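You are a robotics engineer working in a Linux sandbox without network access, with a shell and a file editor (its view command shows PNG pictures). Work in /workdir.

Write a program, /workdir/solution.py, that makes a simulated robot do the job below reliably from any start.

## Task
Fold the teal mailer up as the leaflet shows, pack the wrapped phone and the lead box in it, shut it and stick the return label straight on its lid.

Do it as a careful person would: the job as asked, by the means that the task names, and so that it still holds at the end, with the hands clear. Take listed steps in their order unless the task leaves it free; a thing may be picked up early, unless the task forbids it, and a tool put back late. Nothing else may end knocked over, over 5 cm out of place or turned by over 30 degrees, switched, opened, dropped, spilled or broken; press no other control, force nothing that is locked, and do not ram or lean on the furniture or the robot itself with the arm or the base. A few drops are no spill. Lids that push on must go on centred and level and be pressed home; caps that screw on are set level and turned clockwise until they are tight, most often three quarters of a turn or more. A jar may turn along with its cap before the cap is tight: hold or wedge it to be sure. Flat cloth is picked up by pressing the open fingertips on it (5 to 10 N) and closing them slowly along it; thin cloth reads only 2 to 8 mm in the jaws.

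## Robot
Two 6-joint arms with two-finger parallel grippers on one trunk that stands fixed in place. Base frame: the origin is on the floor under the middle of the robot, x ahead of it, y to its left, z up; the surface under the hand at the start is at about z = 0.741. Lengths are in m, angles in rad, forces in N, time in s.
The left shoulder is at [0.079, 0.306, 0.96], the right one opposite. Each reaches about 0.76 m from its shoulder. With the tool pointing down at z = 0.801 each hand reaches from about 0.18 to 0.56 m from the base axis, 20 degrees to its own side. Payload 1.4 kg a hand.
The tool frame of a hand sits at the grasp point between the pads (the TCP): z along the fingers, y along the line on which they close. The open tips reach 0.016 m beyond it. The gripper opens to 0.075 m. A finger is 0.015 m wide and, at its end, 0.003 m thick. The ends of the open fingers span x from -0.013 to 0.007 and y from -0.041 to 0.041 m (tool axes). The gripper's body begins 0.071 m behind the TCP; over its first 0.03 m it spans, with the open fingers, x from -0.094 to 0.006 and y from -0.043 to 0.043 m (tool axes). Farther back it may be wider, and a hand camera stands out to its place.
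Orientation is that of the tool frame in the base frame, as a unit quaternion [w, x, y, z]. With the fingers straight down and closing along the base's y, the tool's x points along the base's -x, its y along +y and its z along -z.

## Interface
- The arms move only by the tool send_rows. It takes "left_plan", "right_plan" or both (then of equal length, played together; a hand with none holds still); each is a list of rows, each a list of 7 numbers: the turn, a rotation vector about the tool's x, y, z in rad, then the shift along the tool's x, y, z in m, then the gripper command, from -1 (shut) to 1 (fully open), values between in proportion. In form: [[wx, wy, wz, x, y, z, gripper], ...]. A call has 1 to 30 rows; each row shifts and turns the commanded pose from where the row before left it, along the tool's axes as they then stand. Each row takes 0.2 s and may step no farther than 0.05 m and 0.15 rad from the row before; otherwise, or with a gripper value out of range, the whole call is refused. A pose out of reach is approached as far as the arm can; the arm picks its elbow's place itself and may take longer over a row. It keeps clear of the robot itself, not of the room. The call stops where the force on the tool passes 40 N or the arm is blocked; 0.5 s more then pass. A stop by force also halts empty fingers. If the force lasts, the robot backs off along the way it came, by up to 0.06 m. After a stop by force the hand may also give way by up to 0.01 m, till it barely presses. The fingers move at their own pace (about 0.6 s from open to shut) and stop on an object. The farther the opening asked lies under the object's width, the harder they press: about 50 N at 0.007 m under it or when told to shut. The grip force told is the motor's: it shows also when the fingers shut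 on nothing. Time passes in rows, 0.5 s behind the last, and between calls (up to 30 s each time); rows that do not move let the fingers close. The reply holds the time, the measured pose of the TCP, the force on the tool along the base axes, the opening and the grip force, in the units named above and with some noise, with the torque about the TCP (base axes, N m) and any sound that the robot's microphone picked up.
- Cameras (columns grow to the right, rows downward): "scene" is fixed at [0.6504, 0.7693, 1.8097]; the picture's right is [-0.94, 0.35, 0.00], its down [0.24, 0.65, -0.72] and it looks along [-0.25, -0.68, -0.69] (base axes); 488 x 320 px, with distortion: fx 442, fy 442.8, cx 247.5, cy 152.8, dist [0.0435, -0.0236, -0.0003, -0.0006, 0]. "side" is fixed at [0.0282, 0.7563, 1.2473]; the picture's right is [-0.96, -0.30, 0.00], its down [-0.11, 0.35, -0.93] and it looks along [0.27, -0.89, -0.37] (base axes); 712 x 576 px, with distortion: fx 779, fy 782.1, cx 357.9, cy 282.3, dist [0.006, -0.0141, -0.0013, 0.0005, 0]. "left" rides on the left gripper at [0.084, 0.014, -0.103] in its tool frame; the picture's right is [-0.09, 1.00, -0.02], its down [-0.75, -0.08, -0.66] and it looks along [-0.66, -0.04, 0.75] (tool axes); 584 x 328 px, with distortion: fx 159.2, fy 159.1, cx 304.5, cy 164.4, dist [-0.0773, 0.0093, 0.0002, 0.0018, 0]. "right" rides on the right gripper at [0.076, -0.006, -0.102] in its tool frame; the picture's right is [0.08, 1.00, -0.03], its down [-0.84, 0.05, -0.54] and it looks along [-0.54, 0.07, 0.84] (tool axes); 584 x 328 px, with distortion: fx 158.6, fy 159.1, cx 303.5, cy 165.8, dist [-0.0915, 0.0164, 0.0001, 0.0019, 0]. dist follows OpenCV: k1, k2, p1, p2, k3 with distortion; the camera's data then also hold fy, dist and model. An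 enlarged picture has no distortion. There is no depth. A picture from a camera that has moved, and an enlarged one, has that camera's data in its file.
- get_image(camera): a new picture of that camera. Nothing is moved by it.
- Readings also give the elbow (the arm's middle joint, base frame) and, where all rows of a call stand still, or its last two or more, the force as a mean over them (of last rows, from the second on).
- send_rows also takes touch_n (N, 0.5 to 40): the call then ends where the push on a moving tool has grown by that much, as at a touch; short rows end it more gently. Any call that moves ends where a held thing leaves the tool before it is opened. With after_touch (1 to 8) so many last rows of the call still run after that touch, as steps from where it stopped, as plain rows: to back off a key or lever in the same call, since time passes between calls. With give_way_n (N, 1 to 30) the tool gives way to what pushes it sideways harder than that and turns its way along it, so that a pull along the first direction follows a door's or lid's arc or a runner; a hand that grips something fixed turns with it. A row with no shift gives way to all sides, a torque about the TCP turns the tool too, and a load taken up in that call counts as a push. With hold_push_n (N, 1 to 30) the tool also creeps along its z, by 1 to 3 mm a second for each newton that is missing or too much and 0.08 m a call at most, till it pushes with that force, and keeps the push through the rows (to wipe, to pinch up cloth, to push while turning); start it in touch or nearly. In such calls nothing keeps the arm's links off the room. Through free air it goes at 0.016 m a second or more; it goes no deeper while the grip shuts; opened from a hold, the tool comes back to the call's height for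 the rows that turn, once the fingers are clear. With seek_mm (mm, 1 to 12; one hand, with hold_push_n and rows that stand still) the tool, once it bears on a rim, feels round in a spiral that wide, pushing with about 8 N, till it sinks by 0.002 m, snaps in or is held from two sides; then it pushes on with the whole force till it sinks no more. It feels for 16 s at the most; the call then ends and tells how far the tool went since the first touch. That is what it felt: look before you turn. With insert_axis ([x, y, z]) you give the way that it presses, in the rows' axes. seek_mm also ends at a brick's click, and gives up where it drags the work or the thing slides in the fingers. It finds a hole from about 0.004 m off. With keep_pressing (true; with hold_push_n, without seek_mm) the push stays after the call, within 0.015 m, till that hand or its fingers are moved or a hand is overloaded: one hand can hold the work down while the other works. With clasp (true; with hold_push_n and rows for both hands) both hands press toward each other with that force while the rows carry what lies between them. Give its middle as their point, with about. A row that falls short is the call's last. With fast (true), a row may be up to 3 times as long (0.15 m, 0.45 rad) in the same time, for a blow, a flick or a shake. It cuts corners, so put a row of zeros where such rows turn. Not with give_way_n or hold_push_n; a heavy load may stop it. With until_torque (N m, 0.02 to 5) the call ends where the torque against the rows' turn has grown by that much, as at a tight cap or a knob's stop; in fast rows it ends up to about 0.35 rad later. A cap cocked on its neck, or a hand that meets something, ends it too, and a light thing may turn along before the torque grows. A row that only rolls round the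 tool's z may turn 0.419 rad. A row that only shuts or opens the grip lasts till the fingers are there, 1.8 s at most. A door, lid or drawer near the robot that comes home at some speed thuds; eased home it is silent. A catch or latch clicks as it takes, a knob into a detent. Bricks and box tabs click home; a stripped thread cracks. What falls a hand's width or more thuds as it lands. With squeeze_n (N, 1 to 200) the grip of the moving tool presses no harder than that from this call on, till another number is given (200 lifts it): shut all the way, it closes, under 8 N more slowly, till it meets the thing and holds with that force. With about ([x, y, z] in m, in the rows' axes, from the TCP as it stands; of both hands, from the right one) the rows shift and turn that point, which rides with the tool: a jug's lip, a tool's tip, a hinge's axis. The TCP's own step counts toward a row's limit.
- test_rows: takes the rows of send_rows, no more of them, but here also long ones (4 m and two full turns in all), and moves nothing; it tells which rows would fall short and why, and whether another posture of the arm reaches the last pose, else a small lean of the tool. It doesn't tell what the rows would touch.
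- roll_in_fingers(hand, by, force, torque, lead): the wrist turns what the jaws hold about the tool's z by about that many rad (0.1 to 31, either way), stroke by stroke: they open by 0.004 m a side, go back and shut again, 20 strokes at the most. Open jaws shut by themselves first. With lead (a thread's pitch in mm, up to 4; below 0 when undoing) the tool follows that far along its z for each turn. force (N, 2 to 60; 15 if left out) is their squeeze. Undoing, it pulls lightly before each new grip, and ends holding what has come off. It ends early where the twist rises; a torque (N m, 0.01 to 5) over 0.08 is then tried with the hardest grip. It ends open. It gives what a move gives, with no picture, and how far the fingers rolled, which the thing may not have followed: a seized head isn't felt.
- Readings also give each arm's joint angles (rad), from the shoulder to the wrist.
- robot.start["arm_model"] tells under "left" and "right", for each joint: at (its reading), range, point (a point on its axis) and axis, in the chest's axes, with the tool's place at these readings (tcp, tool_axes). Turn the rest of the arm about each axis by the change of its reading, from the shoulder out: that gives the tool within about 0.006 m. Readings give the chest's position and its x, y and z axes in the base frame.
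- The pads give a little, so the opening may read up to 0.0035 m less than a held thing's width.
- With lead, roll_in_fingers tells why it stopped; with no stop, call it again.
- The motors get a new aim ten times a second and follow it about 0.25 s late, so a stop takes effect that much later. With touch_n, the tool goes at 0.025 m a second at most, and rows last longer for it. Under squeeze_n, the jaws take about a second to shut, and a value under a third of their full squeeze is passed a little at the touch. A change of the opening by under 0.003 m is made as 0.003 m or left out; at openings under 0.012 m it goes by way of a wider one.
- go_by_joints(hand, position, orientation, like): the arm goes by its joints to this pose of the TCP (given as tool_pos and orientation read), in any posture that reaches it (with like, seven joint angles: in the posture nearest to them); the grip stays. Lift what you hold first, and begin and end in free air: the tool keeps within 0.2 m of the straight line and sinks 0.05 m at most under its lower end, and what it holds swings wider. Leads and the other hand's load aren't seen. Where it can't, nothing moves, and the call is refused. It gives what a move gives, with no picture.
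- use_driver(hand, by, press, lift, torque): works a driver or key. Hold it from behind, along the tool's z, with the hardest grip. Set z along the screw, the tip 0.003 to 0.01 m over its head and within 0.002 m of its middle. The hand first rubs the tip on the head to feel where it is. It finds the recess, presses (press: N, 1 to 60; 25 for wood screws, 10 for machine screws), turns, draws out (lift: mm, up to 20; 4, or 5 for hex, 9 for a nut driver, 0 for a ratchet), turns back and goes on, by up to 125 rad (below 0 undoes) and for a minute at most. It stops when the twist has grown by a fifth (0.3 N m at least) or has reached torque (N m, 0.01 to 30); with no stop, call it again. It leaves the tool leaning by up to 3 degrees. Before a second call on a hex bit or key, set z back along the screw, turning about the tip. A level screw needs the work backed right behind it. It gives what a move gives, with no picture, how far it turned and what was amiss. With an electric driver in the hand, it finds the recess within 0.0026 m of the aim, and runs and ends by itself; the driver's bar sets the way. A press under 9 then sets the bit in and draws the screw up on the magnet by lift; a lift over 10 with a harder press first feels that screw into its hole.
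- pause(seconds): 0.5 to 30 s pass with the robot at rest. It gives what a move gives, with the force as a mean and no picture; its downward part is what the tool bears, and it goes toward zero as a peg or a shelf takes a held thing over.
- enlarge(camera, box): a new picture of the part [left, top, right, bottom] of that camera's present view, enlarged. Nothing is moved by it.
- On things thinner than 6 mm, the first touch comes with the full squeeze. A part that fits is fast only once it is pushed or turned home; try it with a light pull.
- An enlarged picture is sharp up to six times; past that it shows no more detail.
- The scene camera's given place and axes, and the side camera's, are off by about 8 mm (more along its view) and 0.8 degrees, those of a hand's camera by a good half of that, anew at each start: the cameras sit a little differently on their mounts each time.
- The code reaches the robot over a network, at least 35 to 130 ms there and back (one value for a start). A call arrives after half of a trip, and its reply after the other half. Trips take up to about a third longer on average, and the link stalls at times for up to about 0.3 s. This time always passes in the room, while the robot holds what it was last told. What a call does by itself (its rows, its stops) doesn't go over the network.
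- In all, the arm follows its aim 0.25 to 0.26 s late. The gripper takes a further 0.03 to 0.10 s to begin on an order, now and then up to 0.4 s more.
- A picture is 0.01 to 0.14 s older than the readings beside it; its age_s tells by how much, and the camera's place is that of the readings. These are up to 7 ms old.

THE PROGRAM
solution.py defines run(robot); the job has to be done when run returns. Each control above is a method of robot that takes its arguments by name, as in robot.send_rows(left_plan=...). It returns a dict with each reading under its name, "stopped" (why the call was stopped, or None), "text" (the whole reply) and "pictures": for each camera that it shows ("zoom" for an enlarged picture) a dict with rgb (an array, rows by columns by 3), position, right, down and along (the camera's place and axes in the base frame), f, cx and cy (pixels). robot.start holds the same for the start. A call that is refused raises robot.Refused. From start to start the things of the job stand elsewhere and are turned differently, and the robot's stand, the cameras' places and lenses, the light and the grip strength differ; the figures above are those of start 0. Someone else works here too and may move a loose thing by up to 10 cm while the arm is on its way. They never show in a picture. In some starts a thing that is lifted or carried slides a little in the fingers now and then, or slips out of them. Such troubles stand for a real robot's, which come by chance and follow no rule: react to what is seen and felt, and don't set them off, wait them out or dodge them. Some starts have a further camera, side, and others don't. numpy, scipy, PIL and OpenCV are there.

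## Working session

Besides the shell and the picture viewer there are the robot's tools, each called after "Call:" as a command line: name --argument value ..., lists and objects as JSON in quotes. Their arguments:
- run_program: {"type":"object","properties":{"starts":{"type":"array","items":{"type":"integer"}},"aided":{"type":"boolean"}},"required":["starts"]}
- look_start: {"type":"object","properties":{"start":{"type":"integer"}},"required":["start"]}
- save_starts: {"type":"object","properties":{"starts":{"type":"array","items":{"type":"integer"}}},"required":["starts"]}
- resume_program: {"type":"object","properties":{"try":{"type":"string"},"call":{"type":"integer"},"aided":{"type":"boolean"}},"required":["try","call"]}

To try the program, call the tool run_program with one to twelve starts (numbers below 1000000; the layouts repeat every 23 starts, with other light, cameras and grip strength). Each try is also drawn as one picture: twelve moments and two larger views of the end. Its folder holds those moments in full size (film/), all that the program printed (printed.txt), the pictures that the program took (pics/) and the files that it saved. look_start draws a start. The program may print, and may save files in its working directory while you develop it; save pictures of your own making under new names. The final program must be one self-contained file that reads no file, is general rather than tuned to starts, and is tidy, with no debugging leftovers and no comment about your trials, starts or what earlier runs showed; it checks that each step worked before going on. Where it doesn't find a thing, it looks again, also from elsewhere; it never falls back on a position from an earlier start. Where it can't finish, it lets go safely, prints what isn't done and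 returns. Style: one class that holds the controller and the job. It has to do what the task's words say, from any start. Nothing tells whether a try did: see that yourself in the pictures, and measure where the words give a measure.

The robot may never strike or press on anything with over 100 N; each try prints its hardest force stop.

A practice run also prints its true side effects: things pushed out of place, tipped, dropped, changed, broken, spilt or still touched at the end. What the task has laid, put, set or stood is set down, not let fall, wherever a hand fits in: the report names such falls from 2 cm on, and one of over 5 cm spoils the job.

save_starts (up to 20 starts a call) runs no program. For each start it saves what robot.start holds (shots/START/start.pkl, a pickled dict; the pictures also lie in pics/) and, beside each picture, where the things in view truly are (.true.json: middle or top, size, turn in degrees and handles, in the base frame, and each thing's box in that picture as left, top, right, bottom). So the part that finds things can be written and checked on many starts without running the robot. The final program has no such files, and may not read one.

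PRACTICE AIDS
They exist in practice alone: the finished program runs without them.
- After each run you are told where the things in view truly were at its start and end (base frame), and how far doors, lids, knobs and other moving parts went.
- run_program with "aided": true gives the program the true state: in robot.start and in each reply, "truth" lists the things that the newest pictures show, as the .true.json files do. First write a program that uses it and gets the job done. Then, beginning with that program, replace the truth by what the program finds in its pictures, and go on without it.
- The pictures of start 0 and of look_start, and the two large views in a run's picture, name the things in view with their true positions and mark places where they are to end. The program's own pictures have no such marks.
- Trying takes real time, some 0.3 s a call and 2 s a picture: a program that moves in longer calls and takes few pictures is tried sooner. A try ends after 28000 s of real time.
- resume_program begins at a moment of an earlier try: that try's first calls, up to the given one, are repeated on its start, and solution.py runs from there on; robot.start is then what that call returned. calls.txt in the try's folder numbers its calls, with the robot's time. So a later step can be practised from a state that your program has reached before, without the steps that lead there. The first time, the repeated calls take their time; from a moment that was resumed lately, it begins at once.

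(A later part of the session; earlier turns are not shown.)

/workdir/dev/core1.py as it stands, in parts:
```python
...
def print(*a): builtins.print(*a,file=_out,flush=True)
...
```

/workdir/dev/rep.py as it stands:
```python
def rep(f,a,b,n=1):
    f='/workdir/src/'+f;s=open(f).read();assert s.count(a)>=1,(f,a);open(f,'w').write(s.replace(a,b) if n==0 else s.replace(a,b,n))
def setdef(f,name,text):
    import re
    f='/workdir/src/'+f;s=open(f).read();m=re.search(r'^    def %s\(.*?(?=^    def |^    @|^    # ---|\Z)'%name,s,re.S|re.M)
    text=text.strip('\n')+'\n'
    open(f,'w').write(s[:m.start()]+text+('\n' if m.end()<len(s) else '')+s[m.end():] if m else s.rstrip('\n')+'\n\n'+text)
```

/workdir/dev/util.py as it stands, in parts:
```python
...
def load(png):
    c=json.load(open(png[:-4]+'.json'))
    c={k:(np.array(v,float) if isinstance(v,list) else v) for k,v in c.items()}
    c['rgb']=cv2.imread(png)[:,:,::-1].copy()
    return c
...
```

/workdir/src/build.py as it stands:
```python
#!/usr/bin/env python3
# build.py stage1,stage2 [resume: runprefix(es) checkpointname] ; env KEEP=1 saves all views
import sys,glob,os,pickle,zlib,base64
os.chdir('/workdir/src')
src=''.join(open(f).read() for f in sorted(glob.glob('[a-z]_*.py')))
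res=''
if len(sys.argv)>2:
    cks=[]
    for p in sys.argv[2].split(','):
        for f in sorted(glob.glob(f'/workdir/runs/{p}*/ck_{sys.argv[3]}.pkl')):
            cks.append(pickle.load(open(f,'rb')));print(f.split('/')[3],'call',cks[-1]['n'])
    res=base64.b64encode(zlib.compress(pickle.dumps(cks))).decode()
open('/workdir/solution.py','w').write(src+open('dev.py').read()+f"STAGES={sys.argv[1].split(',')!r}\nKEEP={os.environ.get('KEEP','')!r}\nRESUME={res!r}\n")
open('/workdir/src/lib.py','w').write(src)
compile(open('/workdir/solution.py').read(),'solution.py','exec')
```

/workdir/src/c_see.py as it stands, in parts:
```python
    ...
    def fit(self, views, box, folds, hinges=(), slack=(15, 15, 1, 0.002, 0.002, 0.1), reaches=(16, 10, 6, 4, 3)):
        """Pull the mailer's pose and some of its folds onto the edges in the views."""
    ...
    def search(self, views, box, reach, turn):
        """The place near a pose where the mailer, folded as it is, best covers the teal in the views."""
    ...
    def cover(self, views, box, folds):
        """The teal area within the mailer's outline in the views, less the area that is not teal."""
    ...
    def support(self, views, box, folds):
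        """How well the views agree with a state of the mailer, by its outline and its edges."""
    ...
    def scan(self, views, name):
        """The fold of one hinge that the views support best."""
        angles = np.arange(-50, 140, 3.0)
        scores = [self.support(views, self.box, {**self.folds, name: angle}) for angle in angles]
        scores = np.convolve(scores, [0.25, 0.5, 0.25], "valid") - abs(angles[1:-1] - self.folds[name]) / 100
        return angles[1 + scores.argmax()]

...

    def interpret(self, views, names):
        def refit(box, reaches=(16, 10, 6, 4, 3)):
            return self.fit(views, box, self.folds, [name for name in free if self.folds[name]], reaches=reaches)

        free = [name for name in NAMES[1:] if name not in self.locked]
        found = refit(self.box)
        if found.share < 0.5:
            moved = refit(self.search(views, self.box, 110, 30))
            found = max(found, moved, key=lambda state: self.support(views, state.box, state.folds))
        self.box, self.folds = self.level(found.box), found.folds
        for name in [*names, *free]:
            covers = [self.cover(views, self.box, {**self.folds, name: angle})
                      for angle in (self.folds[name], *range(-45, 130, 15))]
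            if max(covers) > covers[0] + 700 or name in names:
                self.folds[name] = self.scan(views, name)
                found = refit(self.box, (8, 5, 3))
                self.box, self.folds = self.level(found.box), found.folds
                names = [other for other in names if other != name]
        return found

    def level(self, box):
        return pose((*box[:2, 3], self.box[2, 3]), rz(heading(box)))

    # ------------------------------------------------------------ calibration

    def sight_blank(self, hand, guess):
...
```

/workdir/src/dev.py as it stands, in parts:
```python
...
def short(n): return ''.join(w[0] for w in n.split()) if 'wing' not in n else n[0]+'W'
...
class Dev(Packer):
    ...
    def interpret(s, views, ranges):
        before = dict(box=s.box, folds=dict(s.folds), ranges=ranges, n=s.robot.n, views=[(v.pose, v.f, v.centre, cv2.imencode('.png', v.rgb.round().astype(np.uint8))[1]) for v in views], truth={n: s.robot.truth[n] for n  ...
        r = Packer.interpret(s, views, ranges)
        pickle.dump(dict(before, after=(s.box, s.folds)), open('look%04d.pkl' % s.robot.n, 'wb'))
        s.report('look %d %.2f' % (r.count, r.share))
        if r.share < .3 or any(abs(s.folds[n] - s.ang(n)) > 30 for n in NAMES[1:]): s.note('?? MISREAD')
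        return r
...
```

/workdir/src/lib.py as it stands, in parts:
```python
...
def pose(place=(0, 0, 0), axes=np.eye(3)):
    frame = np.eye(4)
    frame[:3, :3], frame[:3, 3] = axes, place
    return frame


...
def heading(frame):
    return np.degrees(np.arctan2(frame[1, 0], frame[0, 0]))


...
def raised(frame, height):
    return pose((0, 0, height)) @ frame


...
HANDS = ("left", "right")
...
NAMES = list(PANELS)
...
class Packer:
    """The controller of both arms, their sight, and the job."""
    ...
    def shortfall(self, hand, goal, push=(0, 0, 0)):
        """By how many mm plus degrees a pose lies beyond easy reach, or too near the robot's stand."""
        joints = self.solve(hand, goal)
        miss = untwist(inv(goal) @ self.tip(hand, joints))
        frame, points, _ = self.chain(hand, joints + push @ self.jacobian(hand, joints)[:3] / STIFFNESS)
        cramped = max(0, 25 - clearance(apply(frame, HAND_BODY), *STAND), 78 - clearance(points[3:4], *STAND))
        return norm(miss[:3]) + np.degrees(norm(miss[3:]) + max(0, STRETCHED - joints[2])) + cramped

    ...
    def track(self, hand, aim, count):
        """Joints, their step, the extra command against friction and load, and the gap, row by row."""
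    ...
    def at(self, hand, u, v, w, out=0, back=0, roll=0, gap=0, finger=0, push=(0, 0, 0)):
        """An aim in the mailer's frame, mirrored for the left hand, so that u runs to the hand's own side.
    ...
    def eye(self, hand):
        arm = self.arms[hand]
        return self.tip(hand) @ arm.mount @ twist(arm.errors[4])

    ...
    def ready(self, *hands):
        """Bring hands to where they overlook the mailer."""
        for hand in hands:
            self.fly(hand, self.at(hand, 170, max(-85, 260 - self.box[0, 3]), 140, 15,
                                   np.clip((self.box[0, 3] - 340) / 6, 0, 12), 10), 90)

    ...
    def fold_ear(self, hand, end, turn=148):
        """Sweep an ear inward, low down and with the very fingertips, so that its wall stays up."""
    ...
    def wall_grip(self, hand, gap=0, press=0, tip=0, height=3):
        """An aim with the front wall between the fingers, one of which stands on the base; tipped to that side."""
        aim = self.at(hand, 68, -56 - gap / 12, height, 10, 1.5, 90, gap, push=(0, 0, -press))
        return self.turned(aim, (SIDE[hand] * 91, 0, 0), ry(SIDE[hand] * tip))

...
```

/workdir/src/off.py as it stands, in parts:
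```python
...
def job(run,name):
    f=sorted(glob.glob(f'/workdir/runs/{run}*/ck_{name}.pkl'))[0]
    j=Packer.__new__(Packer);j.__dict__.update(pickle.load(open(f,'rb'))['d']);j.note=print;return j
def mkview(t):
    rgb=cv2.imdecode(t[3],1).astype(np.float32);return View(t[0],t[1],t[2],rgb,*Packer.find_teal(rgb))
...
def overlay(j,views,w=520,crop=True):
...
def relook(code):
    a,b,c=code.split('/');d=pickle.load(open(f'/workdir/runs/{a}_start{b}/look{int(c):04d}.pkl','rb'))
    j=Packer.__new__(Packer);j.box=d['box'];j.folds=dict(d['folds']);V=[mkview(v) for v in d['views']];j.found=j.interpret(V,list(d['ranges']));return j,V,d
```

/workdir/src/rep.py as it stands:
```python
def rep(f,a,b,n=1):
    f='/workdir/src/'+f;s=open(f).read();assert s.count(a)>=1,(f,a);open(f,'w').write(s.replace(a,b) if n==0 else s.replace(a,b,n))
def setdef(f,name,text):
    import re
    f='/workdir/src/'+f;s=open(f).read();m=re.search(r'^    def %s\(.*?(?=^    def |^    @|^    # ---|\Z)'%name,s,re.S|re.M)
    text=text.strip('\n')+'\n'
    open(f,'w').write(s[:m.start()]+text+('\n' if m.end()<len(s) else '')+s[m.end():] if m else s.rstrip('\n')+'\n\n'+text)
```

```bash
cd /workdir; tail -n 5 runs/074_start0/out.txt | cut -c1-420; echo; tail -n 14 runs/074_start4/out.txt | cut -c1-220; echo; tail -n 32 runs/074_start9/out.txt | head -20| cut -c1-200
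```

```text
[104 t131 c7] things wrap (402,373) -91 err (2,1) -0 lead (303,374) -92 err (1,2) -1
[105 t132 c7] == checkpoint c1 call 105
  !! call 106 t135 ['left_plan'] STOP left hand short: row 14 (row 14: the arm would meet the robot's body; short by 0.013 m and 0.017 rad) stopped in row 15 (left hand): the arm was blocked (arm near the robot's body)
[106 t135 c7] FAILED RuntimeError('force stop') [('d1', 1264), ('drag', 962), ('fly', 523), ('move', 384), ('move_both', 1350), ('move_both', 394), ('send', 454), ('g', 1322)]
[107 t136 c7] == checkpoint fail call 107

[312 t536 c20] tipped (0,2,0) yaw 0 tilt 0 fw=12 lbe=50 rbe=-34
[318 t547 c20]  (1,1,0) yaw 0 tilt 0 fw=15 bw=84 lbe=50 lW=30
[318 t547 c20] bent l (43.4,-10.5,56.5) miss (-2,-3,-3) rot 1 F (2,3,-2) gap 55.6 
[318 t547 c20] == checkpoint bentl call 318
[323 t551 c20]  (1,1,0) yaw 0 tilt 0 fw=15 bw=84 lbe=50
[323 t551 c20] 155 l (65.1,-21.7,12.5) miss (-4,-14,-11) rot 3 F (-1,0,1) gap 26.4 
[328 t556 c20]  (1,1,0) yaw 0 tilt 0 fw=15 bw=84 lbe=50 lW=30
[328 t556 c20] pinch l (88.7,-6.0,23.8) miss (-2,-2,-2) rot 1 F (-0,0,-3) gap 0.0 
[331 t558 c20]  (1,1,0) yaw 0 tilt 0 fw=15 bw=84 lbe=50
[331 t558 c20] down l (88.2,-21.1,2.5) miss (-3,-21,-15) rot 4 F (-0,-4,13) gap 0.0 
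  !! call 335 t563 ['left_plan']  left hand short: row 2 (row 2: the arm would meet the other arm; short by 0.014 m and 0.017 rad)
[340 t567 c20] end (1,1,0) yaw 0 tilt 0 fw=15 bw=84 lW=30 rbe=-34
[341 t567 c21] look 170 0.48 [419.  68.] -113.8 err [0. 2.] 0.2 tilt 0 fw=16(15) bw=86(84) lfe=3(1) lbe=99 lW=18(30) low=5 lwt=-63 liw=61 rbe=-38(-34)
[342 t569 c21] == checkpoint sl call 342

[228 t392 c15] look 574 0.74 [434.  57.] -92.6 err [0. 0.] 0.4 tilt 0 fw=82 bw=80 l=2 lfe=-4(-3) lbe=0(-9) lW=20(19) rfe=-3(-3)
[229 t395 c15] == checkpoint raise_front_wall call 229
[237 t406 c15] look 208 0.53 [433.  56.] -92.3 err [ 0. -0.] -0.3 tilt 0 fw=88(89) bw=80(81) l=2(1) lfe=-3(-3) lbe=0(-9) lW=22(19) rfe=-3(-3)
[241 t418 c15] over 148 r (56.9,35.6,19.7) miss (1,2,4) rot 1 F (2,-3,2) gap 0.0 fw=89 bw=71 lfe=-3 rfe=-3 rbe=144
[248 t434 c15] over 148 r (55.5,-30.9,13.7) miss (2,3,2) rot 1 F (-0,3,-2) gap 0.0 fw=89 bw=71 lfe=-3 rfe=152 rbe=83
[252 t442 c16] look 231 0.54 [432.  58.] -92.1 err [-0.  0.] -0.1 tilt 0 fw=88(89) bw=70(71) l=2 lfe=-3(-3) lbe=0(-9) lW=21(19) rfe=84(87) rbe=82
[258 t450 c16] look 568 0.69 [432.  58.] -92.1 err [-0.  1.] -0.1 tilt 0 fw=83 bw=71 lfe=-3(-3) lW=21(19) rfe=83(87) rbe=82(83)
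[259 t452 c16] == checkpoint er call 259
[269 t466 c17] look 197 0.49 [433.  58.] -92.1 err [0. 1.] -0.1 tilt 0 fw=87(88) bw=71(71) l=3 lfe=-3(-3) lW=21 rfe=83(87) rbe=112(83)
[274 t479 c17] over 148 l (57.2,40.1,12.3) miss (5,-2,-4) rot 1 F (2,-3,1) gap 0.0 fw=88 bw=63 lfe=-3 lbe=145 lW=77 rfe=87 rbe=83
[280 t494 c17] over 148 l (59.1,-29.8,10.4) miss (1,-1,-2) rot 1 F (1,3,-2) gap 0.0 fw=88 lfe=154 lbe=83 rfe=87 rbe=83
[284 t501 c18] look 214 0.49 [433.  58.] -92.6 err [-0.  1.] -0.6 tilt 0 fw=87(88) bw=63(64) lfe=93(89) lbe=83 lW=21 rfe=92(87) rbe=114(83)
[285 t503 c18] == checkpoint el call 285
[289 t514 c18] nudge l (74.6,53.7,42.4) miss (5,7,-5) rot 3 F (-0,6,-1) gap 0.0 fw=92 bw=92 lfe=89 lbe=83 lW=42 rfe=87 rbe=83
[292 t520 c18] look 188 0.43 [432.  60.] -90.9 err [-0.  2.] 0.1 tilt 0 fw=87(89) bw=87(86) l=-6(-1) lfe=86(89) lbe=83 lW=21(42) rfe=104(87) rbe=122(83)
[293 t522 c18] == checkpoint right_back_wall call 293
[300 t527 c18] tipped (4,0,16) yaw -0 tilt 11 fw=88 lfe=89 lbe=83 rfe=87 rbe=83 row=10
[308 t539 c18]  (5,4,0) yaw -1 tilt 0 fw=88 lfe=90 lbe=96 lW=62 low=90 lwt=48 liw=42 rfe=87 rbe=83
[308 t539 c18] bent l (43.4,-4.3,64.4) miss (-3,4,4) rot 1 F (0,0,3) gap 55.5 
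[308 t539 c18] == checkpoint bentl call 308
```

```bash
cd /workdir; grep -n "" runs/074_start4/out.txt | sed -n '/checkpoint d2/,/checkpoint raise_front/p' | cut -c1-220; for s in 3 9 13 14; do grep -B3 "checkpoint raise_back_wall" runs/074_start$s/out.txt | cut -c1-200; grep rest runs/074_start$s/out.txt | cut -c1-150;  done; ls runs/074_start4/film runs/074_start4/s0*
```

```text
24:[194 t292 c11] == checkpoint d2 call 194
25:[202 t314 c12] pressed 11 l (64.4,12.8,24.3) miss (-4,7,5) rot 2 F (1,8,15) gap 0.0 bw=150 lbe=-25 lW=19
26:[209 t328 c13] look 380 0.63 [426.  61.] -92.7 err [-1.  1.] 0.3 tilt 0 bw=87 lW=12(19) rbe=0(-12)
27:[210 t330 c13] == checkpoint crease_back_wall call 210
28:[229 t373 c13] look 318 0.39 [429.  59.] -92.6 err [-8.  1.] 0.4 tilt 0 fw=80 bw=75 l=8 lW=14(19) rbe=0(-12)
29:[236 t393 c14] pressed 1 l (63.8,-44.9,8.8) miss (-4,-29,-11) rot 6 F (-0,-8,4) gap 0.0 fw=93 bw=81 lbe=-9 rbe=-12
30:[242 t405 c15] look 327 0.41 [432.  60.] -94.6 err [-8.  1.] 0.4 tilt 0 fw=91 bw=72 l=10 lfe=3(1) lW=20(19) rfe=-2(1) rbe=0(-12)
31:[243 t408 c15] == checkpoint raise_front_wall call 243
[124 t169 c7] 3 8:7 2 16:19 2 20:28 2 22:29 1 rest 9.3
[133 t183 c7] scoop l (119.2,171.8,2.3) miss (5,-0,-8) rot 1 F (0,2,-1) gap 0.0 lW=17
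[143 t212 c8] look 561 0.76 [329.  11.] -89.5 err [-1.  2.] -0.5 tilt 0 bw=48 lW=18(20)
[144 t214 c8] == checkpoint raise_back_wall call 144
[124 t169 c7] 3 8:7 2 16:19 2 20:28 2 22:29 1 rest 9.3
[149 t208 c9] 0 8:9 1 16:21 2 19:28 35 rest 4.7
[158 t222 c9] scoop l (120.3,172.6,3.9) miss (6,1,-6) rot 2 F (2,2,-3) gap 0.0 lW=18
[168 t252 c10] look 567 0.76 [287.  11.] -97.4 err [0. 1.] -0.4 tilt 0 bw=49 lW=19
[169 t255 c10] == checkpoint raise_back_wall call 169
[149 t208 c9] 0 8:9 1 16:21 2 19:28 35 rest 4.7
[128 t174 c8] 9 8:13 3 14:22 3 18:24 4 20:31 3 rest 8.9
[137 t187 c8] scoop l (120.3,171.1,2.7) miss (6,-1,-7) rot 2 F (2,3,-1) gap 0.0 lW=18
[147 t216 c9] look 548 0.74 [350.   7.] -92.5 err [-0. -0.] -0.5 tilt 0 bw=48 lW=20
[148 t218 c9] == checkpoint raise_back_wall call 148
[128 t174 c8] 9 8:13 3 14:22 3 18:24 4 20:31 3 rest 8.9
[128 t180 c7] 12 8:8 3 16:20 3 20:28 4 22:35 3 rest 11.9
[136 t193 c7] scoop l (117.1,168.7,2.2) miss (3,-3,-8) rot 2 F (0,2,-1) gap 0.0 lW=19
[146 t222 c9] look 561 0.76 [353.  11.] -94.3 err [-0.  1.] -0.3 tilt 0 bw=48 lW=19
[147 t224 c9] == checkpoint raise_back_wall call 147
[128 t180 c7] 12 8:8 3 16:20 3 20:28 4 22:35 3 rest 11.9
runs/074_start4/s0309.png
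runs/074_start4/s0317.png
runs/074_start4/s0322.png
runs/074_start4/s0327.png
runs/074_start4/s0330.png
runs/074_start4/s0339.png

runs/074_start4/film:
00_0s.png
01_24s.png
02_50s.png
03_84s.png
04_107s.png
05_138s.png
06_174s.png
07_222s.png
08_278s.png
09_389s.png
10_484s.png
11_569s.png
```

```bash
cd /workdir; cat src/tlook.py; ls runs/*/look*.pkl | wc -l; ls runs/*/look*.pkl | cut -d/ -f2 | uniq -c | awk '$1>3{printf "%s:%s ",$2,$1}'; dev/T <<'E'
j,V,d=relook('074/4/229');print(d['box'][:2,3],heading(d['box']),d['truth']['teal mailer'],j.box[:2,3],heading(j.box),[v.rgb.shape for v in V])
a=overlay(j,V,640)
j,V,d=relook('074/9/228')
cv2.imwrite('/workdir/view/a.png',np.vstack([a,overlay(j,V,640)]))
E
```

```text
from off import *
import time,multiprocessing
cv2.setNumThreads(1)
def one(f):
    d=pickle.load(open(f,'rb'));j=Packer.__new__(Packer);j.box=d['box'];j.folds=dict(d['folds']);t=time.process_time()
    r=j.interpret([mkview(v) for v in d['views']],list(d['ranges']));T={n:d['truth'][n]['now'] for n in NAMES if n in d['truth']}
    ob,of=d['after'];mv=norm((ob-j.box)[:2,3])+abs(heading(ob)-heading(j.box))
    ch=['%s %.0f>%.0f>%.0f(%s)'%(short(n),d['folds'][n],of[n],j.folds[n],'%.0f'%T[n] if n in T else '') for n in NAMES if abs(of[n]-j.folds[n])>8 or abs(T.get(n,j.folds[n])-j.folds[n])>8]
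    return '%s %.2f t%.0f %s %s'%(f[14:-4].replace('_start','/').replace('look0',''),r.share,time.process_time()-t,'MOVED%.0f'%mv if mv>5 else '',' '.join(ch)) if ch or mv>5 else ''
if __name__=='__main__':
    fs=sorted(f for p in sys.argv[1:] for f in glob.glob('/workdir/runs/%s*/look*.pkl'%p))
    R=multiprocessing.Pool(2).map(one,fs);print(len(R));print('\n'.join(r for r in R if r))
260
023_start0:7 023_start14:7 039_start14:5 040_start14:11 041_start14:4 043_start14:11 047_start14:5 048_start14:5 049_start14:9 050_start14:8 051_start14:6 052_start14:7 053_start14:5 062_start14:4 067_start13:8 067_start21:7 067_start5:10 072_start21:8 073_start5:8 074_start13:9 074_start14:13 074_start3:13 074_start4:16 074_start9:16 076_start14:5 077_start14:5 078_start14:5 079_start14:6 Traceback (most recent call last):
  File "/workdir/src/tmp0.py", line 2, in <module>
    j,V,d=relook('074/4/229');print(d['box'][:2,3],heading(d['box']),d['truth']['teal mailer'],j.box[:2,3],heading(j.box),[v.rgb.shape for v in V])
          ~~~~~~^^^^^^^^^^^^^
  File "/workdir/src/off.py", line 89, in relook
    j=Packer.__new__(Packer);j.box=d['box'];j.folds=dict(d['folds']);V=[mkview(v) for v in d['views']];j.found=j.interpret(V,list(d['ranges']));return j,V,d
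                                                                                                               ~~~~~~~~~~~^^^^^^^^^^^^^^^^^^^^^
  File "/workdir/src/lib.py", line 746, in interpret
    free = [name for name in NAMES[1:] if name not in self.locked]
                                                      ^^^^^^^^^^^
AttributeError: 'Packer' object has no attribute 'locked'
```

View /workdir/view/a.png

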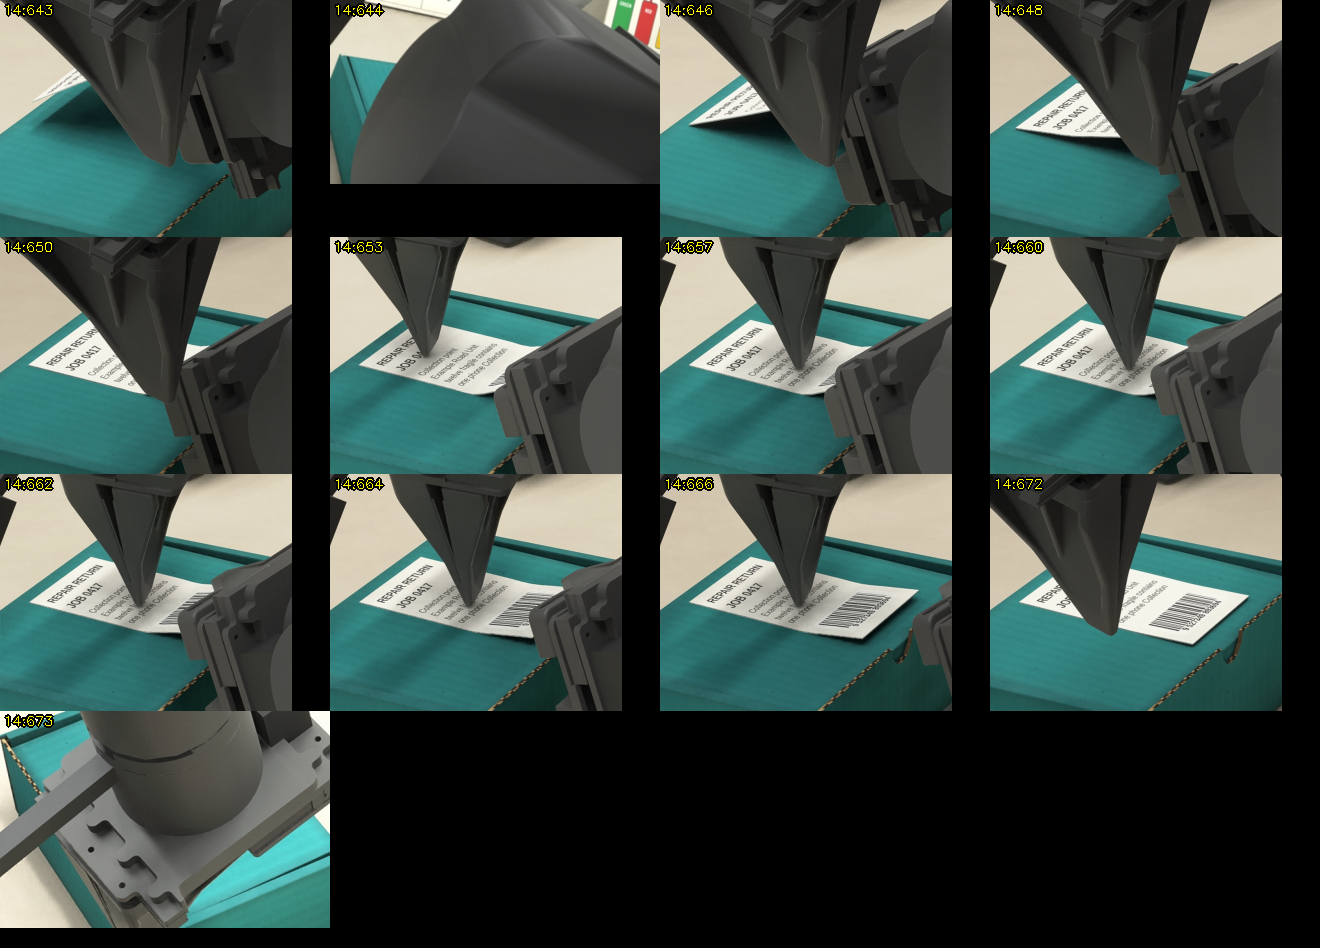

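```bash
cd /workdir; rm -f view/a.png; sed -i 's#^cd /workdir/src; #rm -f /workdir/view/a.png; cd /workdir/src; #' dev/T; cd src; sed -i "s/j=Packer.__new__(Packer);j.box=d\['box'\]/j=Packer.__new__(Packer);j.locked=d.get('locked',set());j.box=d['box']/" off.py tlook.py; sed -i "s/before = dict(box=s.box,/before = dict(locked=set(s.locked), G=getattr(s,'G',None), box=s.box,/" dev.py; cd ..; dev/T <<'E'
j,V,d=relook('074/4/229');print(d['box'][:2,3],heading(d['box']),d['truth']['teal mailer'],j.box[:2,3],heading(j.box),[v.rgb.shape for v in V])
a=overlay(j,V,640)
cv2.imwrite('/workdir/view/a.png',a)
E
```

```text
[425.9  60.9] -92.67599850311304 {'name': 'teal mailer', 'centre': [0.439, 0.056, 0.735], 'size': [0.181, 0.112, 0.002], 'yaw': -93.0, 'tilt': 0, 'foot_top_z': [0.734, 0.736]} [429.3  59.2] -92.6651327698213 [(327, 584, 3), (327, 584, 3)]
```

View /workdir/view/a.png

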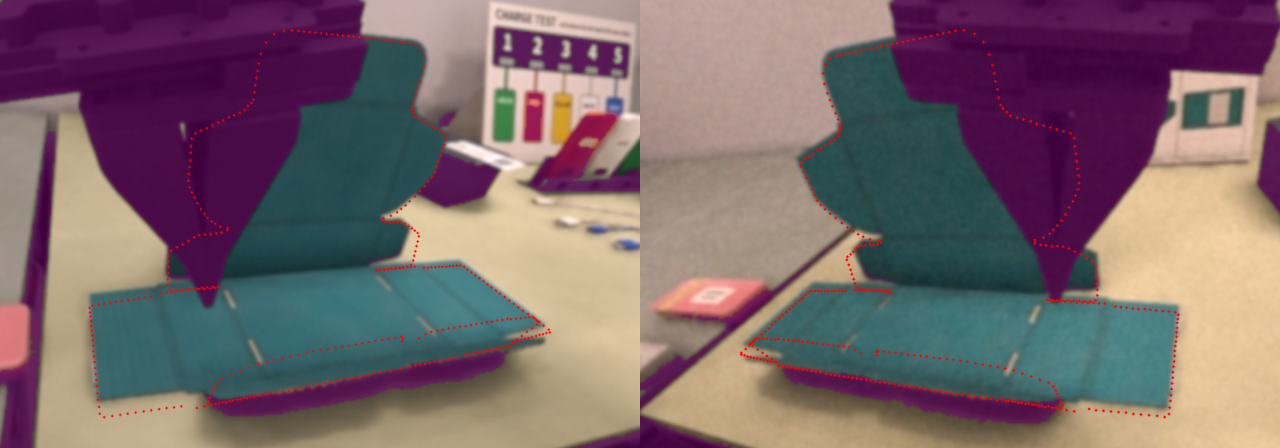

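```bash
cd /workdir/src; python3 - <<'E'
from rep import *
setdef('c_see.py','interpret','''
    def interpret(self, views, names):
        def refit(boxes, reaches=(16, 10, 6, 4, 3)):
            states = [self.fit(views, box, self.folds, [name for name in free if self.folds[name]], reaches=reaches)
                      for box in boxes]
            return max(states, key=lambda state: self.support(views, state.box, state.folds))

        def around(box):
            return [box @ pose((u, v, 0)) for u, v in product((0, -11, 11), repeat=2)]

        free = [name for name in NAMES[1:] if name not in self.locked]
        found = refit(around(self.box))
        if found.share < 0.55:
            found = refit([found.box, *around(self.search(views, self.box, 110, 30))])
        self.box, self.folds = self.level(found.box), found.folds
        for name in [*names, *free]:
            covers = [self.cover(views, self.box, {**self.folds, name: angle})
                      for angle in (self.folds[name], *range(-45, 130, 15))]
            if max(covers) > covers[0] + 700 or name in names:
                self.folds[name] = self.scan(views, name)
                found = refit([self.box], (8, 5, 3))
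                self.box, self.folds = self.level(found.box), found.folds
                names = [other for other in names if other != name]
        return found
''')
open('tlook.py','w').write('''from off import *
import time,multiprocessing,os
cv2.setNumThreads(1)
def one(f):
    d=pickle.load(open(f,'rb'));j=Packer.__new__(Packer);j.locked=d.get('locked',set());j.box=d['box'];j.folds=dict(d['folds']);t=time.process_time()
    g=d.get('G');g=pickle.load(open(sorted(glob.glob(os.path.dirname(f)+'/ck_*'),key=os.path.getsize)[-1],'rb'))['d'].get('G') if g is None else g
    r=j.interpret([mkview(v) for v in d['views']],list(d['ranges']));T={n:d['truth'][n]['now'] for n in NAMES if n in d['truth']}
    ob,of=d['after'];m=d['truth'].get('teal mailer')
    e=[norm(b[:2,3]-g[:2]-1e3*np.array(m['centre'][:2]))+abs(heading(b)-m['yaw']) for b in (ob,j.box)] if m and g is not None else [0,0]
    ch=['%s %.0f>%.0f>%.0f(%s)'%(short(n),d['folds'][n],of[n],j.folds[n],'%.0f'%T[n] if n in T else '') for n in NAMES if (n in d['ranges'] or os.environ.get('ALL')) and (abs(of[n]-j.folds[n])>8 or abs(T.get(n,j.folds[n])-j.folds[n])>6)]
    return '%s %.2f t%.0f %s %s'%(f[14:-4].replace('_start','/').replace('look0',''),r.share,time.process_time()-t,'ERR%.0f>%.0f'%tuple(e) if max(e)>4 else '',' '.join(ch)) if ch or max(e)>4 else ''
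if __name__=='__main__':
    fs=sorted(f for p in sys.argv[1:] for f in glob.glob('/workdir/runs/%s*/look*.pkl'%p))
    R=multiprocessing.Pool(2).map(one,fs);print(len(R));print('\\n'.join(r for r in R if r))
''')
E
./build.py t1; OMP_NUM_THREADS=1 OPENBLAS_NUM_THREADS=1 python3 tlook.py 067 07 08
```

```text
142
067/13/170 0.74 t1  bw 83>123>0()
067/13/203 0.73 t2  fw 85>137>-2(0)
067/21/223 0.71 t2  fw 85>135>0()
067/4/101 0.62 t0 ERR39>2 
067/5/206 0.71 t1  bw 83>128>-0()
067/5/239 0.86 t1  fw 85>139>-0(0)
073/5/313 0.52 t1  lfe 84>85>98(89)
074/13/236 0.66 t1 ERR5>5 
074/3/229 0.48 t1  rfe 84>77>77(84)
074/4/229 0.40 t1 ERR8>8 
074/4/242 0.42 t2 ERR8>8 fw 85>91>80()
074/4/251 0.40 t1 ERR5>5 
074/4/304 0.40 t1  bw 87>95>95(88)
075/14/319 0.24 t3 ERR120>161 
079/14/365 0.33 t1 ERR4>4 
```

```bash
cd /workdir; dev/T <<'E'
for code in ('074/4/229','074/4/242'):
  j,V,d=relook(code);print({short(n):round(f) for n,f in d['folds'].items() if f})
  for u,v in product((0,),(0,-11,11,20)):
    r=j.fit(V,d['box']@pose((u,v,0)),d['folds'],[n for n in NAMES if d['folds'][n]])
    print(u,v,r.box[:3,3],'%.2f %.1f'%(r.share,j.support(V,r.box,r.folds)),{short(n):round(f) for n,f in r.folds.items() if f})
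E
grep -A1 "checkpoint crease_back" runs/074_start*/out.txt | grep look | cut -c1-170
```

```text
{'fw': 50, 'bw': 87, 'l': 0, 'lW': 12, 'rwt': -1}
0 0 [437.1  59.  738.8] 0.57 174.7 {'fw': 50, 'bw': 80, 'l': 2, 'lW': 21, 'rwt': 1}
0 -11 [437.6  58.7 738.1] 0.40 149.2 {'fw': 50, 'bw': 82, 'l': 31, 'lW': -9, 'rwt': 2}
0 11 [437.2  58.9 738.8] 0.56 174.8 {'fw': 50, 'bw': 80, 'l': 2, 'lW': 21, 'rwt': 1}
0 20 [437.1  58.9 738.8] 0.56 179.8 {'fw': 49, 'bw': 80, 'l': 2, 'lW': 21, 'rwt': 1}
{'fw': 85, 'bw': 75, 'l': 8, 'lW': 14, 'rwt': 0}
0 0 [431.9  60.3 739.3] 0.41 177.9 {'fw': 75, 'bw': 72, 'l': 10, 'lW': 20, 'rwt': -1}
0 -11 [431.9  60.3 739.3] 0.42 177.6 {'fw': 75, 'bw': 72, 'l': 10, 'lW': 20, 'rwt': -1}
0 11 [431.9  60.3 739.3] 0.42 177.9 {'fw': 75, 'bw': 72, 'l': 10, 'lW': 20, 'rwt': -1}
0 20 [432.   60.3 739.1] 0.41 178.1 {'fw': 88, 'bw': 72, 'l': 10, 'lW': 20, 'rwt': 0}
runs/074_start13/out.txt-[193 t319 c12] look 361 0.59 [432.  59.] -92.2 err [2. 2.] -0.2 tilt 0 fw=50 bw=78 l=6 lW=28(19) rbe=0(-9)
runs/074_start14/out.txt-[192 t326 c12] look 349 0.51 [435.  55.] -92.8 err [-2.  1.] -0.8 tilt 0 fw=49 bw=77 l=7 lW=33(20) rbe=0(-9) rwt=6(1) riw=-5(1)
runs/074_start3/out.txt-[189 t313 c11] look 387 0.64 [430.  53.] -92.2 err [-0.  0.] -0.2 tilt 0 fw=50 bw=78 l=4 lW=24(20) rbe=0(-8)
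runs/074_start4/out.txt-[229 t373 c13] look 318 0.39 [429.  59.] -92.6 err [-8.  1.] 0.4 tilt 0 fw=80 bw=75 l=8 lW=14(19) rbe=0(-12)
```

```bash
cd /workdir/src; python3 - <<'E'
from rep import *
rep('c_see.py','key=lambda state: self.support(views, state.box, state.folds))','key=lambda state: self.support(views, state.box, state.folds) + 150 * state.share)')
rep('c_see.py','self.folds[name]) / 100','self.folds[name]) / 25')
E
./build.py t1; OMP_NUM_THREADS=1 OPENBLAS_NUM_THREADS=1 python3 tlook.py 04 05 067 07 08
```

```text
multiprocessing.pool.RemoteTraceback: 
"""
Traceback (most recent call last):
  File "/workdir/src/tlook.py", line 6, in one
    g=d.get('G');g=pickle.load(open(sorted(glob.glob(os.path.dirname(f)+'/ck_*'),key=os.path.getsize)[-1],'rb'))['d'].get('G') if g is None else g
                                    ~~~~~~~~~~~~~~~~~~~~~~~~~~~~~~~~~~~~~~~~~~~~~~~~~~~~~~~~~~~~~~~~~^^^^
IndexError: list index out of range
"""

The above exception was the direct cause of the following exception:

Traceback (most recent call last):
  File "/workdir/src/tlook.py", line 14, in <module>
    R=multiprocessing.Pool(2).map(one,fs);print(len(R));print('\n'.join(r for r in R if r))
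IndexError: list index out of range
```

```bash
cd /workdir/src; export OMP_NUM_THREADS=1 OPENBLAS_NUM_THREADS=1; python3 tlook.py 067 07 08 2>&1 | tail -20; ../dev/T <<'E'
j=job('074_start0','c1');print(j.box[:2,3],heading(j.box),j.work[:2,3],j.arms['left'].goal[:3,3])
sh=j.work@inv(j.box)
for h in HANDS:
  for u,v in ((122,-10),(122,35),(115,85)):
    print(h,u,v,[[round(j.shortfall(h,raised(f@j.at(h,u,v,1,10,back,roll).pose,w))) for f in (np.eye(4),sh) for w in (0,90)] for roll in (90,60) for back in (-15,0)])
E
```

```text
142
067/13/170 0.74 t1  bw 83>123>0()
067/13/203 0.73 t2  fw 85>137>-2(0)
067/21/223 0.71 t2  fw 85>135>0()
067/4/101 0.65 t0 ERR39>2 
067/5/206 0.71 t1  bw 83>128>-0()
067/5/239 0.86 t1  fw 85>139>-0(0)
074/13/236 0.67 t1 ERR5>5 
074/3/229 0.48 t1  rfe 84>77>77(84)
074/4/229 0.40 t1 ERR8>8 
074/4/242 0.43 t2 ERR8>8 fw 85>91>74()
074/4/251 0.41 t1 ERR5>5 
074/4/266 0.52 t1  rbe 84>-37>92()
074/4/304 0.40 t1  bw 87>95>95(88)
075/14/319 0.23 t3 ERR120>160 
079/14/365 0.33 t1 ERR4>4 
[ 262.3 -106.3] -62.17603567499975 [285.  20.] [410.  355.6 819.2]
left 122 -10 [[21, 0, 0, 0], [38, 0, 0, 0], [27, 0, 0, 0], [38, 0, 0, 0]]
left 122 35 [[0, 0, 0, 0], [8, 0, 0, 0], [10, 0, 0, 0], [34, 0, 0, 0]]
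left 115 85 [[0, 0, 0, 0], [0, 0, 0, 0], [0, 0, 0, 0], [0, 0, 0, 0]]
right 122 -10 [[0, 0, 0, 0], [0, 0, 0, 0], [0, 0, 0, 0], [0, 0, 0, 0]]
right 122 35 [[0, 0, 0, 0], [0, 0, 0, 0], [0, 0, 0, 0], [0, 0, 0, 0]]
right 115 85 [[0, 0, 0, 0], [0, 0, 0, 0], [0, 0, 0, 0], [0, 0, 0, 0]]
```

```bash
cd /workdir/src; ../dev/T <<'E'
F=Packer.fit;S=Packer.scan
def fit(s,V,box,*a,**k):
    r=F(s,V,box,*a,**k);print(box[:2,3],r.box[:2,3],'%.2f %.1f cover %.1f'%(r.share,s.support(V,r.box,r.folds),s.cover(V,r.box,r.folds)/1e3),{short(n):round(f) for n,f in r.folds.items() if abs(f)>2});return r
def scan(s,V,n):
    r=S(s,V,n);print('scan',n,r,[(a,round(s.support(V,s.box,{**s.folds,n:a})),round(s.cover(V,s.box,{**s.folds,n:a})/1e3)) for a in range(30,100,10)]);return r
Packer.fit=fit;Packer.scan=scan
relook('074/4/229')
E
```

```text
[425.9  60.9] [437.1  59. ] 0.57 174.7 cover 125.9 {'fw': 50, 'bw': 80, 'l': 2, 'lW': 21}
[415.   61.5] [437.6  58.7] 0.40 149.2 cover 114.2 {'fw': 50, 'bw': 82, 'l': 31, 'lW': -9}
[436.9  60.4] [437.2  58.9] 0.56 174.8 cover 125.9 {'fw': 50, 'bw': 80, 'l': 2, 'lW': 21}
[426.5  71.9] [437.1  59. ] 0.57 174.5 cover 125.9 {'fw': 50, 'bw': 80, 'l': 2, 'lW': 21}
[415.5  72.4] [437.1  59. ] 0.56 175.9 cover 125.9 {'fw': 50, 'bw': 80, 'l': 2, 'lW': 21}
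[437.4  71.4] [437.1  59. ] 0.56 174.3 cover 125.9 {'fw': 50, 'bw': 80, 'l': 2, 'lW': 21}
[425.4  50. ] [437.2  58.9] 0.57 174.8 cover 125.9 {'fw': 50, 'bw': 80, 'l': 2, 'lW': 21}
[414.4  50.5] [437.1  59. ] 0.57 176.2 cover 125.9 {'fw': 50, 'bw': 80, 'l': 2, 'lW': 21}
[436.4  49.4] [437.1  58.9] 0.56 174.5 cover 125.9 {'fw': 50, 'bw': 80, 'l': 2, 'lW': 21}
scan front wall 76.0 [(30, 160, 118), (40, 175, 126), (50, 182, 127), (60, 178, 127), (70, 184, 127), (80, 189, 127), (90, 187, 127)]
[437.1  59. ] [429.3  59.2] 0.40 179.1 cover 121.3 {'fw': 79, 'bw': 75, 'l': 8, 'lW': 15}
```

```bash
cd /workdir/src; python3 - <<'E'
from rep import *
setdef('c_see.py','interpret','''
    def interpret(self, views, names):
        def improve(best, boxes, folds, reaches=(16, 10, 6, 4, 3)):
            for box in boxes:
                state = self.fit(views, box, folds, [name for name in free if folds[name]], reaches=reaches)
                state.merit = self.support(views, state.box, state.folds) + 150 * state.share
                best = state if best is None or state.merit > best.merit else best
            self.box, self.folds = self.level(best.box), best.folds
            return best

        def around(box):
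            return [box @ pose((u, v, 0)) for u, v in product((0, -11, 11), repeat=2)]

        free, expected = [name for name in NAMES[1:] if name not in self.locked], self.folds
        found = improve(None, around(self.box), expected)
        if found.share < 0.55:
            self.folds = expected
            found = improve(found, around(self.search(views, self.box, 110, 30)), expected)
        for k, name in enumerate([*names, *free]):
            covers = [self.cover(views, self.box, {**self.folds, name: angle})
                      for angle in (self.folds[name], *range(-45, 130, 15))]
            if max(covers) > covers[0] + 700 or k < len(names):
                found = improve(found, [self.box], {**self.folds, name: self.scan(views, name)}, (8, 5, 3))
        return found
''')
E
./build.py t1; export OMP_NUM_THREADS=1 OPENBLAS_NUM_THREADS=1; ALL=1 python3 tlook.py 067 07 08 2>&1 | cut -c1-130 | tail -50
```

```text
074/3/246 0.57 t0  rbe 87>108>108(85)
074/3/262 0.50 t1  rbe 108>114>113(85)
074/3/270 0.49 t1  rbe 114>113>113(85)
074/3/312 0.41 t1  lfe 88>84>83(90) rbe 113>112>116(85)
074/4/193 0.67 t1  rwt 0>-23>-23(0)
074/4/209 0.63 t1  lW 20>12>12(19) rbe 0>0>0(-12)
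074/4/229 0.57 t1 ERR8>1 fw 50>80>50() rbe 0>0>0(-12)
074/4/242 0.42 t2 ERR8>8 fw 85>91>80() rbe 0>0>0(-12)
074/4/251 0.39 t1 ERR5>5 fw 88>0>-0(22) bw 72>57>111(75) l 10>29>-49() lbe 0>0>0(-9) lW 20>30>17()
074/4/266 0.52 t1  lbe 0>0>0(-9) rbe 84>-37>92()
074/4/280 0.50 t1  rwt -1>-6>-6(-0)
074/4/296 0.41 t1  bw 83>95>83(84) l -1>-24>7(-1) lbe 84>93>81() rbe -38>-38>-42(-34)
074/4/304 0.41 t1  l -24>-12>-9(-0) lW 18>18>18(30)
074/4/341 0.37 t1  lbe 88>99>76() lW 18>18>18(30) lwt 88>-63>90() liw 88>61>87()
074/9/194 0.76 t1  rbe 0>0>0(-11)
074/9/215 0.59 t1  rbe 0>0>0(-12)
074/9/228 0.73 t1  lbe 0>0>0(-9)
074/9/237 0.53 t1  lbe 0>0>0(-9)
074/9/252 0.54 t1  lbe 0>0>0(-9)
074/9/269 0.50 t1  rbe 82>112>112(83)
074/9/284 0.49 t1  rbe 112>114>114(83)
074/9/292 0.47 t1  lW 21>21>21(42) rfe 92>104>97(87) rbe 114>122>97(83)
074/9/335 0.32 t1  lfe 88>65>65(89) lwt 88>87>91(24) liw 88>88>92(74) rfe 104>103>104(87) rbe 122>117>116(82)
075/14/319 0.14 t3 ERR120>102 fw 87>104>-39() bw 87>57>48() l 0>-32>-23() lfe 84>56>100(90) lbe 88>4>41(90) lW 21>34>70(20) low 93
076/14/317 0.65 t1  lfe 90>83>83(90) lbe 90>83>82(90) lwt 88>71>75(88) liw 92>109>111(92)
076/14/324 0.46 t1  lbe 83>83>83(90) lwt 71>71>71(88) liw 109>110>109(92) rfe 83>75>75(87)
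076/14/358 0.39 t1  bw 87>66>87(87) l -2>36>6(-0) tf -15>12>-11() lfe 83>83>83(90) lbe 83>100>80(90) lW 24>36>14(20) lwt 71>70>68(
076/14/364 0.65 t1  lbe 100>84>83(90) lwt 70>48>56(88) liw 109>132>123(92) rfe 11>9>6(85) rwt -44>-23>-32(-0) riw 44>24>32(0)
076/14/410 0.67 t1  lfe 84>85>83(90) lbe 84>82>82(90) lwt 48>46>46(88) liw 132>112>112(92) rfe 9>5>5(85) rwt -23>-13>-13(-0) riw 2
077/14/318 0.63 t1  lwt 90>90>76(88) liw 90>90>110(92)
077/14/325 0.43 t1  rfe 83>76>78(87)
077/14/360 0.28 t1  lbe 90>90>124(90) lW 23>23>26(20) low 90>90>114(90) rwt 90>90>99(57) riw 90>90>99(41)
077/14/367 0.49 t2  lwt 90>90>52(88) liw 90>90>134(92) rfe 90>90>94(88) row 90>90>50(50) rwt 90>90>78(57) riw 90>90>106(41)
077/14/415 0.43 t1  liw 90>90>101(92) row 90>90>98(50) rwt 90>90>105(57) riw 90>90>107(41)
078/14/319 0.63 t1  lwt 90>90>77(88) liw 90>90>110(92)
078/14/328 0.41 t1  lW 20>22>27(20) low 90>90>109(90) lwt 90>90>96(88) rfe 82>76>76(87)
078/14/364 0.40 t1  low 90>90>113(90) lwt 90>90>96(88) rbe 90>90>99() rwt 90>90>98(89)
078/14/371 0.66 t1  lwt 90>90>71(88) liw 90>90>106(92) rwt 90>90>69(89) riw 90>90>110(91)
078/14/420 0.63 t1  lfe 90>90>101(90) lbe 90>90>96(90) lwt 90>90>78(88) liw 90>90>108(92) rbe 90>90>82(90) rwt 90>90>78(89) riw 90
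079/14/319 0.60 t1  lwt 90>90>73(88) liw 90>90>112(92) rfe 87>77>91(87)
079/14/329 0.43 t1  l 1>-14>4(-0) tf -3>-6>4() lW 21>23>11(20) rfe 77>76>76(87)
079/14/365 0.35 t1 ERR4>4 bw 89>88>83(89) l -14>4>8(-0) lW 23>15>26(20) low 90>90>110(90) lwt 90>90>95(88) rbe 90>90>104() row 90>
079/14/372 0.60 t1  lwt 90>90>79(88) liw 90>90>107(92) rfe 90>90>83(90) rbe 90>90>82(90) rwt 90>90>73(89) riw 90>90>106(92)
079/14/419 0.66 t1  lwt 90>90>74(88) liw 90>90>113(92) rfe 90>90>83(90) rbe 90>90>81(90) rwt 90>90>71(89) riw 90>90>102(92)
079/14/458 0.67 t2  lwt 90>90>54(88) liw 90>90>132(92) rwt 90>90>59(89) riw 90>90>113(92)
080/14/463 0.70 t1  lwt 90>90>75(88) liw 90>90>111(92) rwt 90>90>70(89) riw 90>90>102(92)
080/14/506 0.69 t1  lwt 90>90>55(88) liw 90>90>130(92) rwt 90>90>55(89) riw 90>90>117(92)
081/14/526 0.65 t1  lwt 90>90>73(88) liw 90>90>112(92) rwt 90>90>72(89) riw 90>90>102(92)
082/14/526 0.67 t1  lwt 90>90>106(88) liw 90>90>78(92) rwt 90>90>66(89) riw 90>90>107(92)
083/14/528 0.66 t1  lwt 90>90>114(88) liw 90>90>69(92) rwt 90>90>64(89) riw 90>90>108(92)
```

```bash
cd /workdir/src; grep -h "over 148 l" ../runs/074_start{3,9,14}/out.txt ../runs/073*/out.txt | cut -c1-150; ../dev/T <<'E'
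for bw in (71,63):
  j=dry('074_start9','er',433,58,-92,bw=bw,fw=88,lW=19,rfe=87,rbe=83);j.lim=25
  j.track('right',j.wall_grip('right',press=8),1);j.ready('left');print(bw)
  j.fold_ear('left','back')
E
```

```text
[251 t432 c14] over 148 l (56.2,39.4,16.7) miss (1,-0,-2) rot 0 F (1,-3,2) gap 0.0 fw=88 bw=72 lfe=-15 lbe=152 lW=20 rfe=84 rbe=85
[258 t448 c15] over 148 l (58.5,-30.2,9.6) miss (2,0,-3) rot 1 F (1,3,-3) gap 0.0 fw=88 bw=72 lfe=149 lbe=87 rfe=84 rbe=85
[274 t479 c17] over 148 l (57.2,40.1,12.3) miss (5,-2,-4) rot 1 F (2,-3,1) gap 0.0 fw=88 bw=63 lfe=-3 lbe=145 lW=77 rfe=87 rbe=83
[280 t494 c17] over 148 l (59.1,-29.8,10.4) miss (1,-1,-2) rot 1 F (1,3,-2) gap 0.0 fw=88 lfe=154 lbe=83 rfe=87 rbe=83
[251 t443 c16] over 148 l (55.2,38.0,15.7) miss (1,-3,-3) rot 1 F (1,-3,1) gap 0.0 fw=88 bw=73 lfe=-12 lbe=153 lW=19 rfe=88 rbe=80
[258 t460 c16] over 148 l (58.4,-31.6,10.4) miss (2,-1,-2) rot 1 F (1,3,-2) gap 0.0 fw=88 bw=73 lfe=152 lbe=89 rfe=88 rbe=80
[300 t481 c8] over 148 l (56.4,41.3,18.7) miss (2,2,0) rot 1 F (0,-4,1) gap 0.0 fw=89 bw=70 lfe=-11 lbe=148 lW=20 rfe=85 rbe=86
[309 t498 c8] over 148 l (57.6,-31.7,8.9) miss (2,0,-3) rot 1 F (1,4,-3) gap 0.0 fw=89 bw=70 lfe=153 lbe=86 rfe=85 rbe=86
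  r [ 68 -56   3] f/b2 f/fw-9 f/rfe5 
71
  l [120 101  12] -15 table29 f/lbe-0 [136.  97.]
  l [131  72  17] 8 f/lbe1 [138.  85.]
  l [102  24  24] 78 f/lbe2 [133.  67.]
  l [68 27 22] 125 f/lbe1 [126.  73.]
  l [56 37 18] 148 table27 f/lbe2 f/lW9 b/lW20 OTHER24 [128.  73.]
  l [67 27 22] 126 f/lbe1 [126.  73.]
  l [82 22 24] 104 f/lbe2 [134.  65.]
  r [ 68 -56   3] f/b2 f/fw-9 f/rfe5 
63
  l [118 109   6] -15 table23 f/lbe2 c/liw23 [135.  97.]
  l [131  75  14] 8 table31 f/lbe0 [138.  83.]
  l [128  52  21] 32 f/lbe0 [138.  75.]
  l [117  36  26] 55 f/lbe1 [131.  67.]
  l [102  27  29] 78 f/lbe2 [133.  66.]
  l [67 30 26] 125 f/lbe1 [127.  73.]
  l [56 40 21] 148 table30 f/lbe2 [128.  73.]
  l [66 31 25] 126 f/lbe1 [127.  73.]
  l [82 26 29] 104 f/lbe2 [134.  65.]
```

```bash
cd /workdir; ls runs/074_start9/film; sed -n '/checkpoint d2/,/checkpoint raise_front/p' runs/074_start9/out.txt | cut -c1-170; grep -n "^27[0-5]" runs/074_start9/calls.txt | cut -c1-150
```

```text
00_0s.png
01_25s.png
02_54s.png
03_76s.png
04_100s.png
05_129s.png
06_171s.png
07_214s.png
08_274s.png
09_346s.png
10_456s.png
11_563s.png
[179 t275 c11] == checkpoint d2 call 179
[187 t297 c11] pressed 11 l (64.4,13.9,24.5) miss (-4,8,5) rot 2 F (0,8,14) gap 0.0 bw=150 lbe=-25 lW=19
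[194 t312 c12] look 468 0.76 [421.  61.] -92.5 err [-0.  2.] -0.5 tilt 0 bw=85 lW=17(19) rbe=0(-11)
[195 t315 c12] == checkpoint crease_back_wall call 195
  !! call 202 t334 ['left_plan'] STOP stopped in row 4 (left hand): the held thing left the tool
[215 t360 c13] look 343 0.50 [433.  58.] -92.6 err [-1.  2.] -0.6 tilt 0 fw=49 bw=80 l=3 lW=21(19) rbe=0(-12)
[222 t380 c13] pressed 1 l (65.8,-37.3,15.8) miss (-2,-21,-4) rot 5 F (3,-8,10) gap 0.0 fw=145 bw=81 lfe=-16 lbe=-9 rfe=-16 rbe=-12
[228 t392 c15] look 574 0.74 [434.  57.] -92.6 err [0. 0.] 0.4 tilt 0 fw=82 bw=80 l=2 lfe=-4(-3) lbe=0(-9) lW=20(19) rfe=-3(-3)
[229 t395 c15] == checkpoint raise_front_wall call 229
270:270 470.0 s send_rows
271:271 474.6 s send_rows
272:272 475.7 s send_rows
273:273 479.3 s pause
274:274 479.5 s enlarge
275:275 482.2 s send_rows
```

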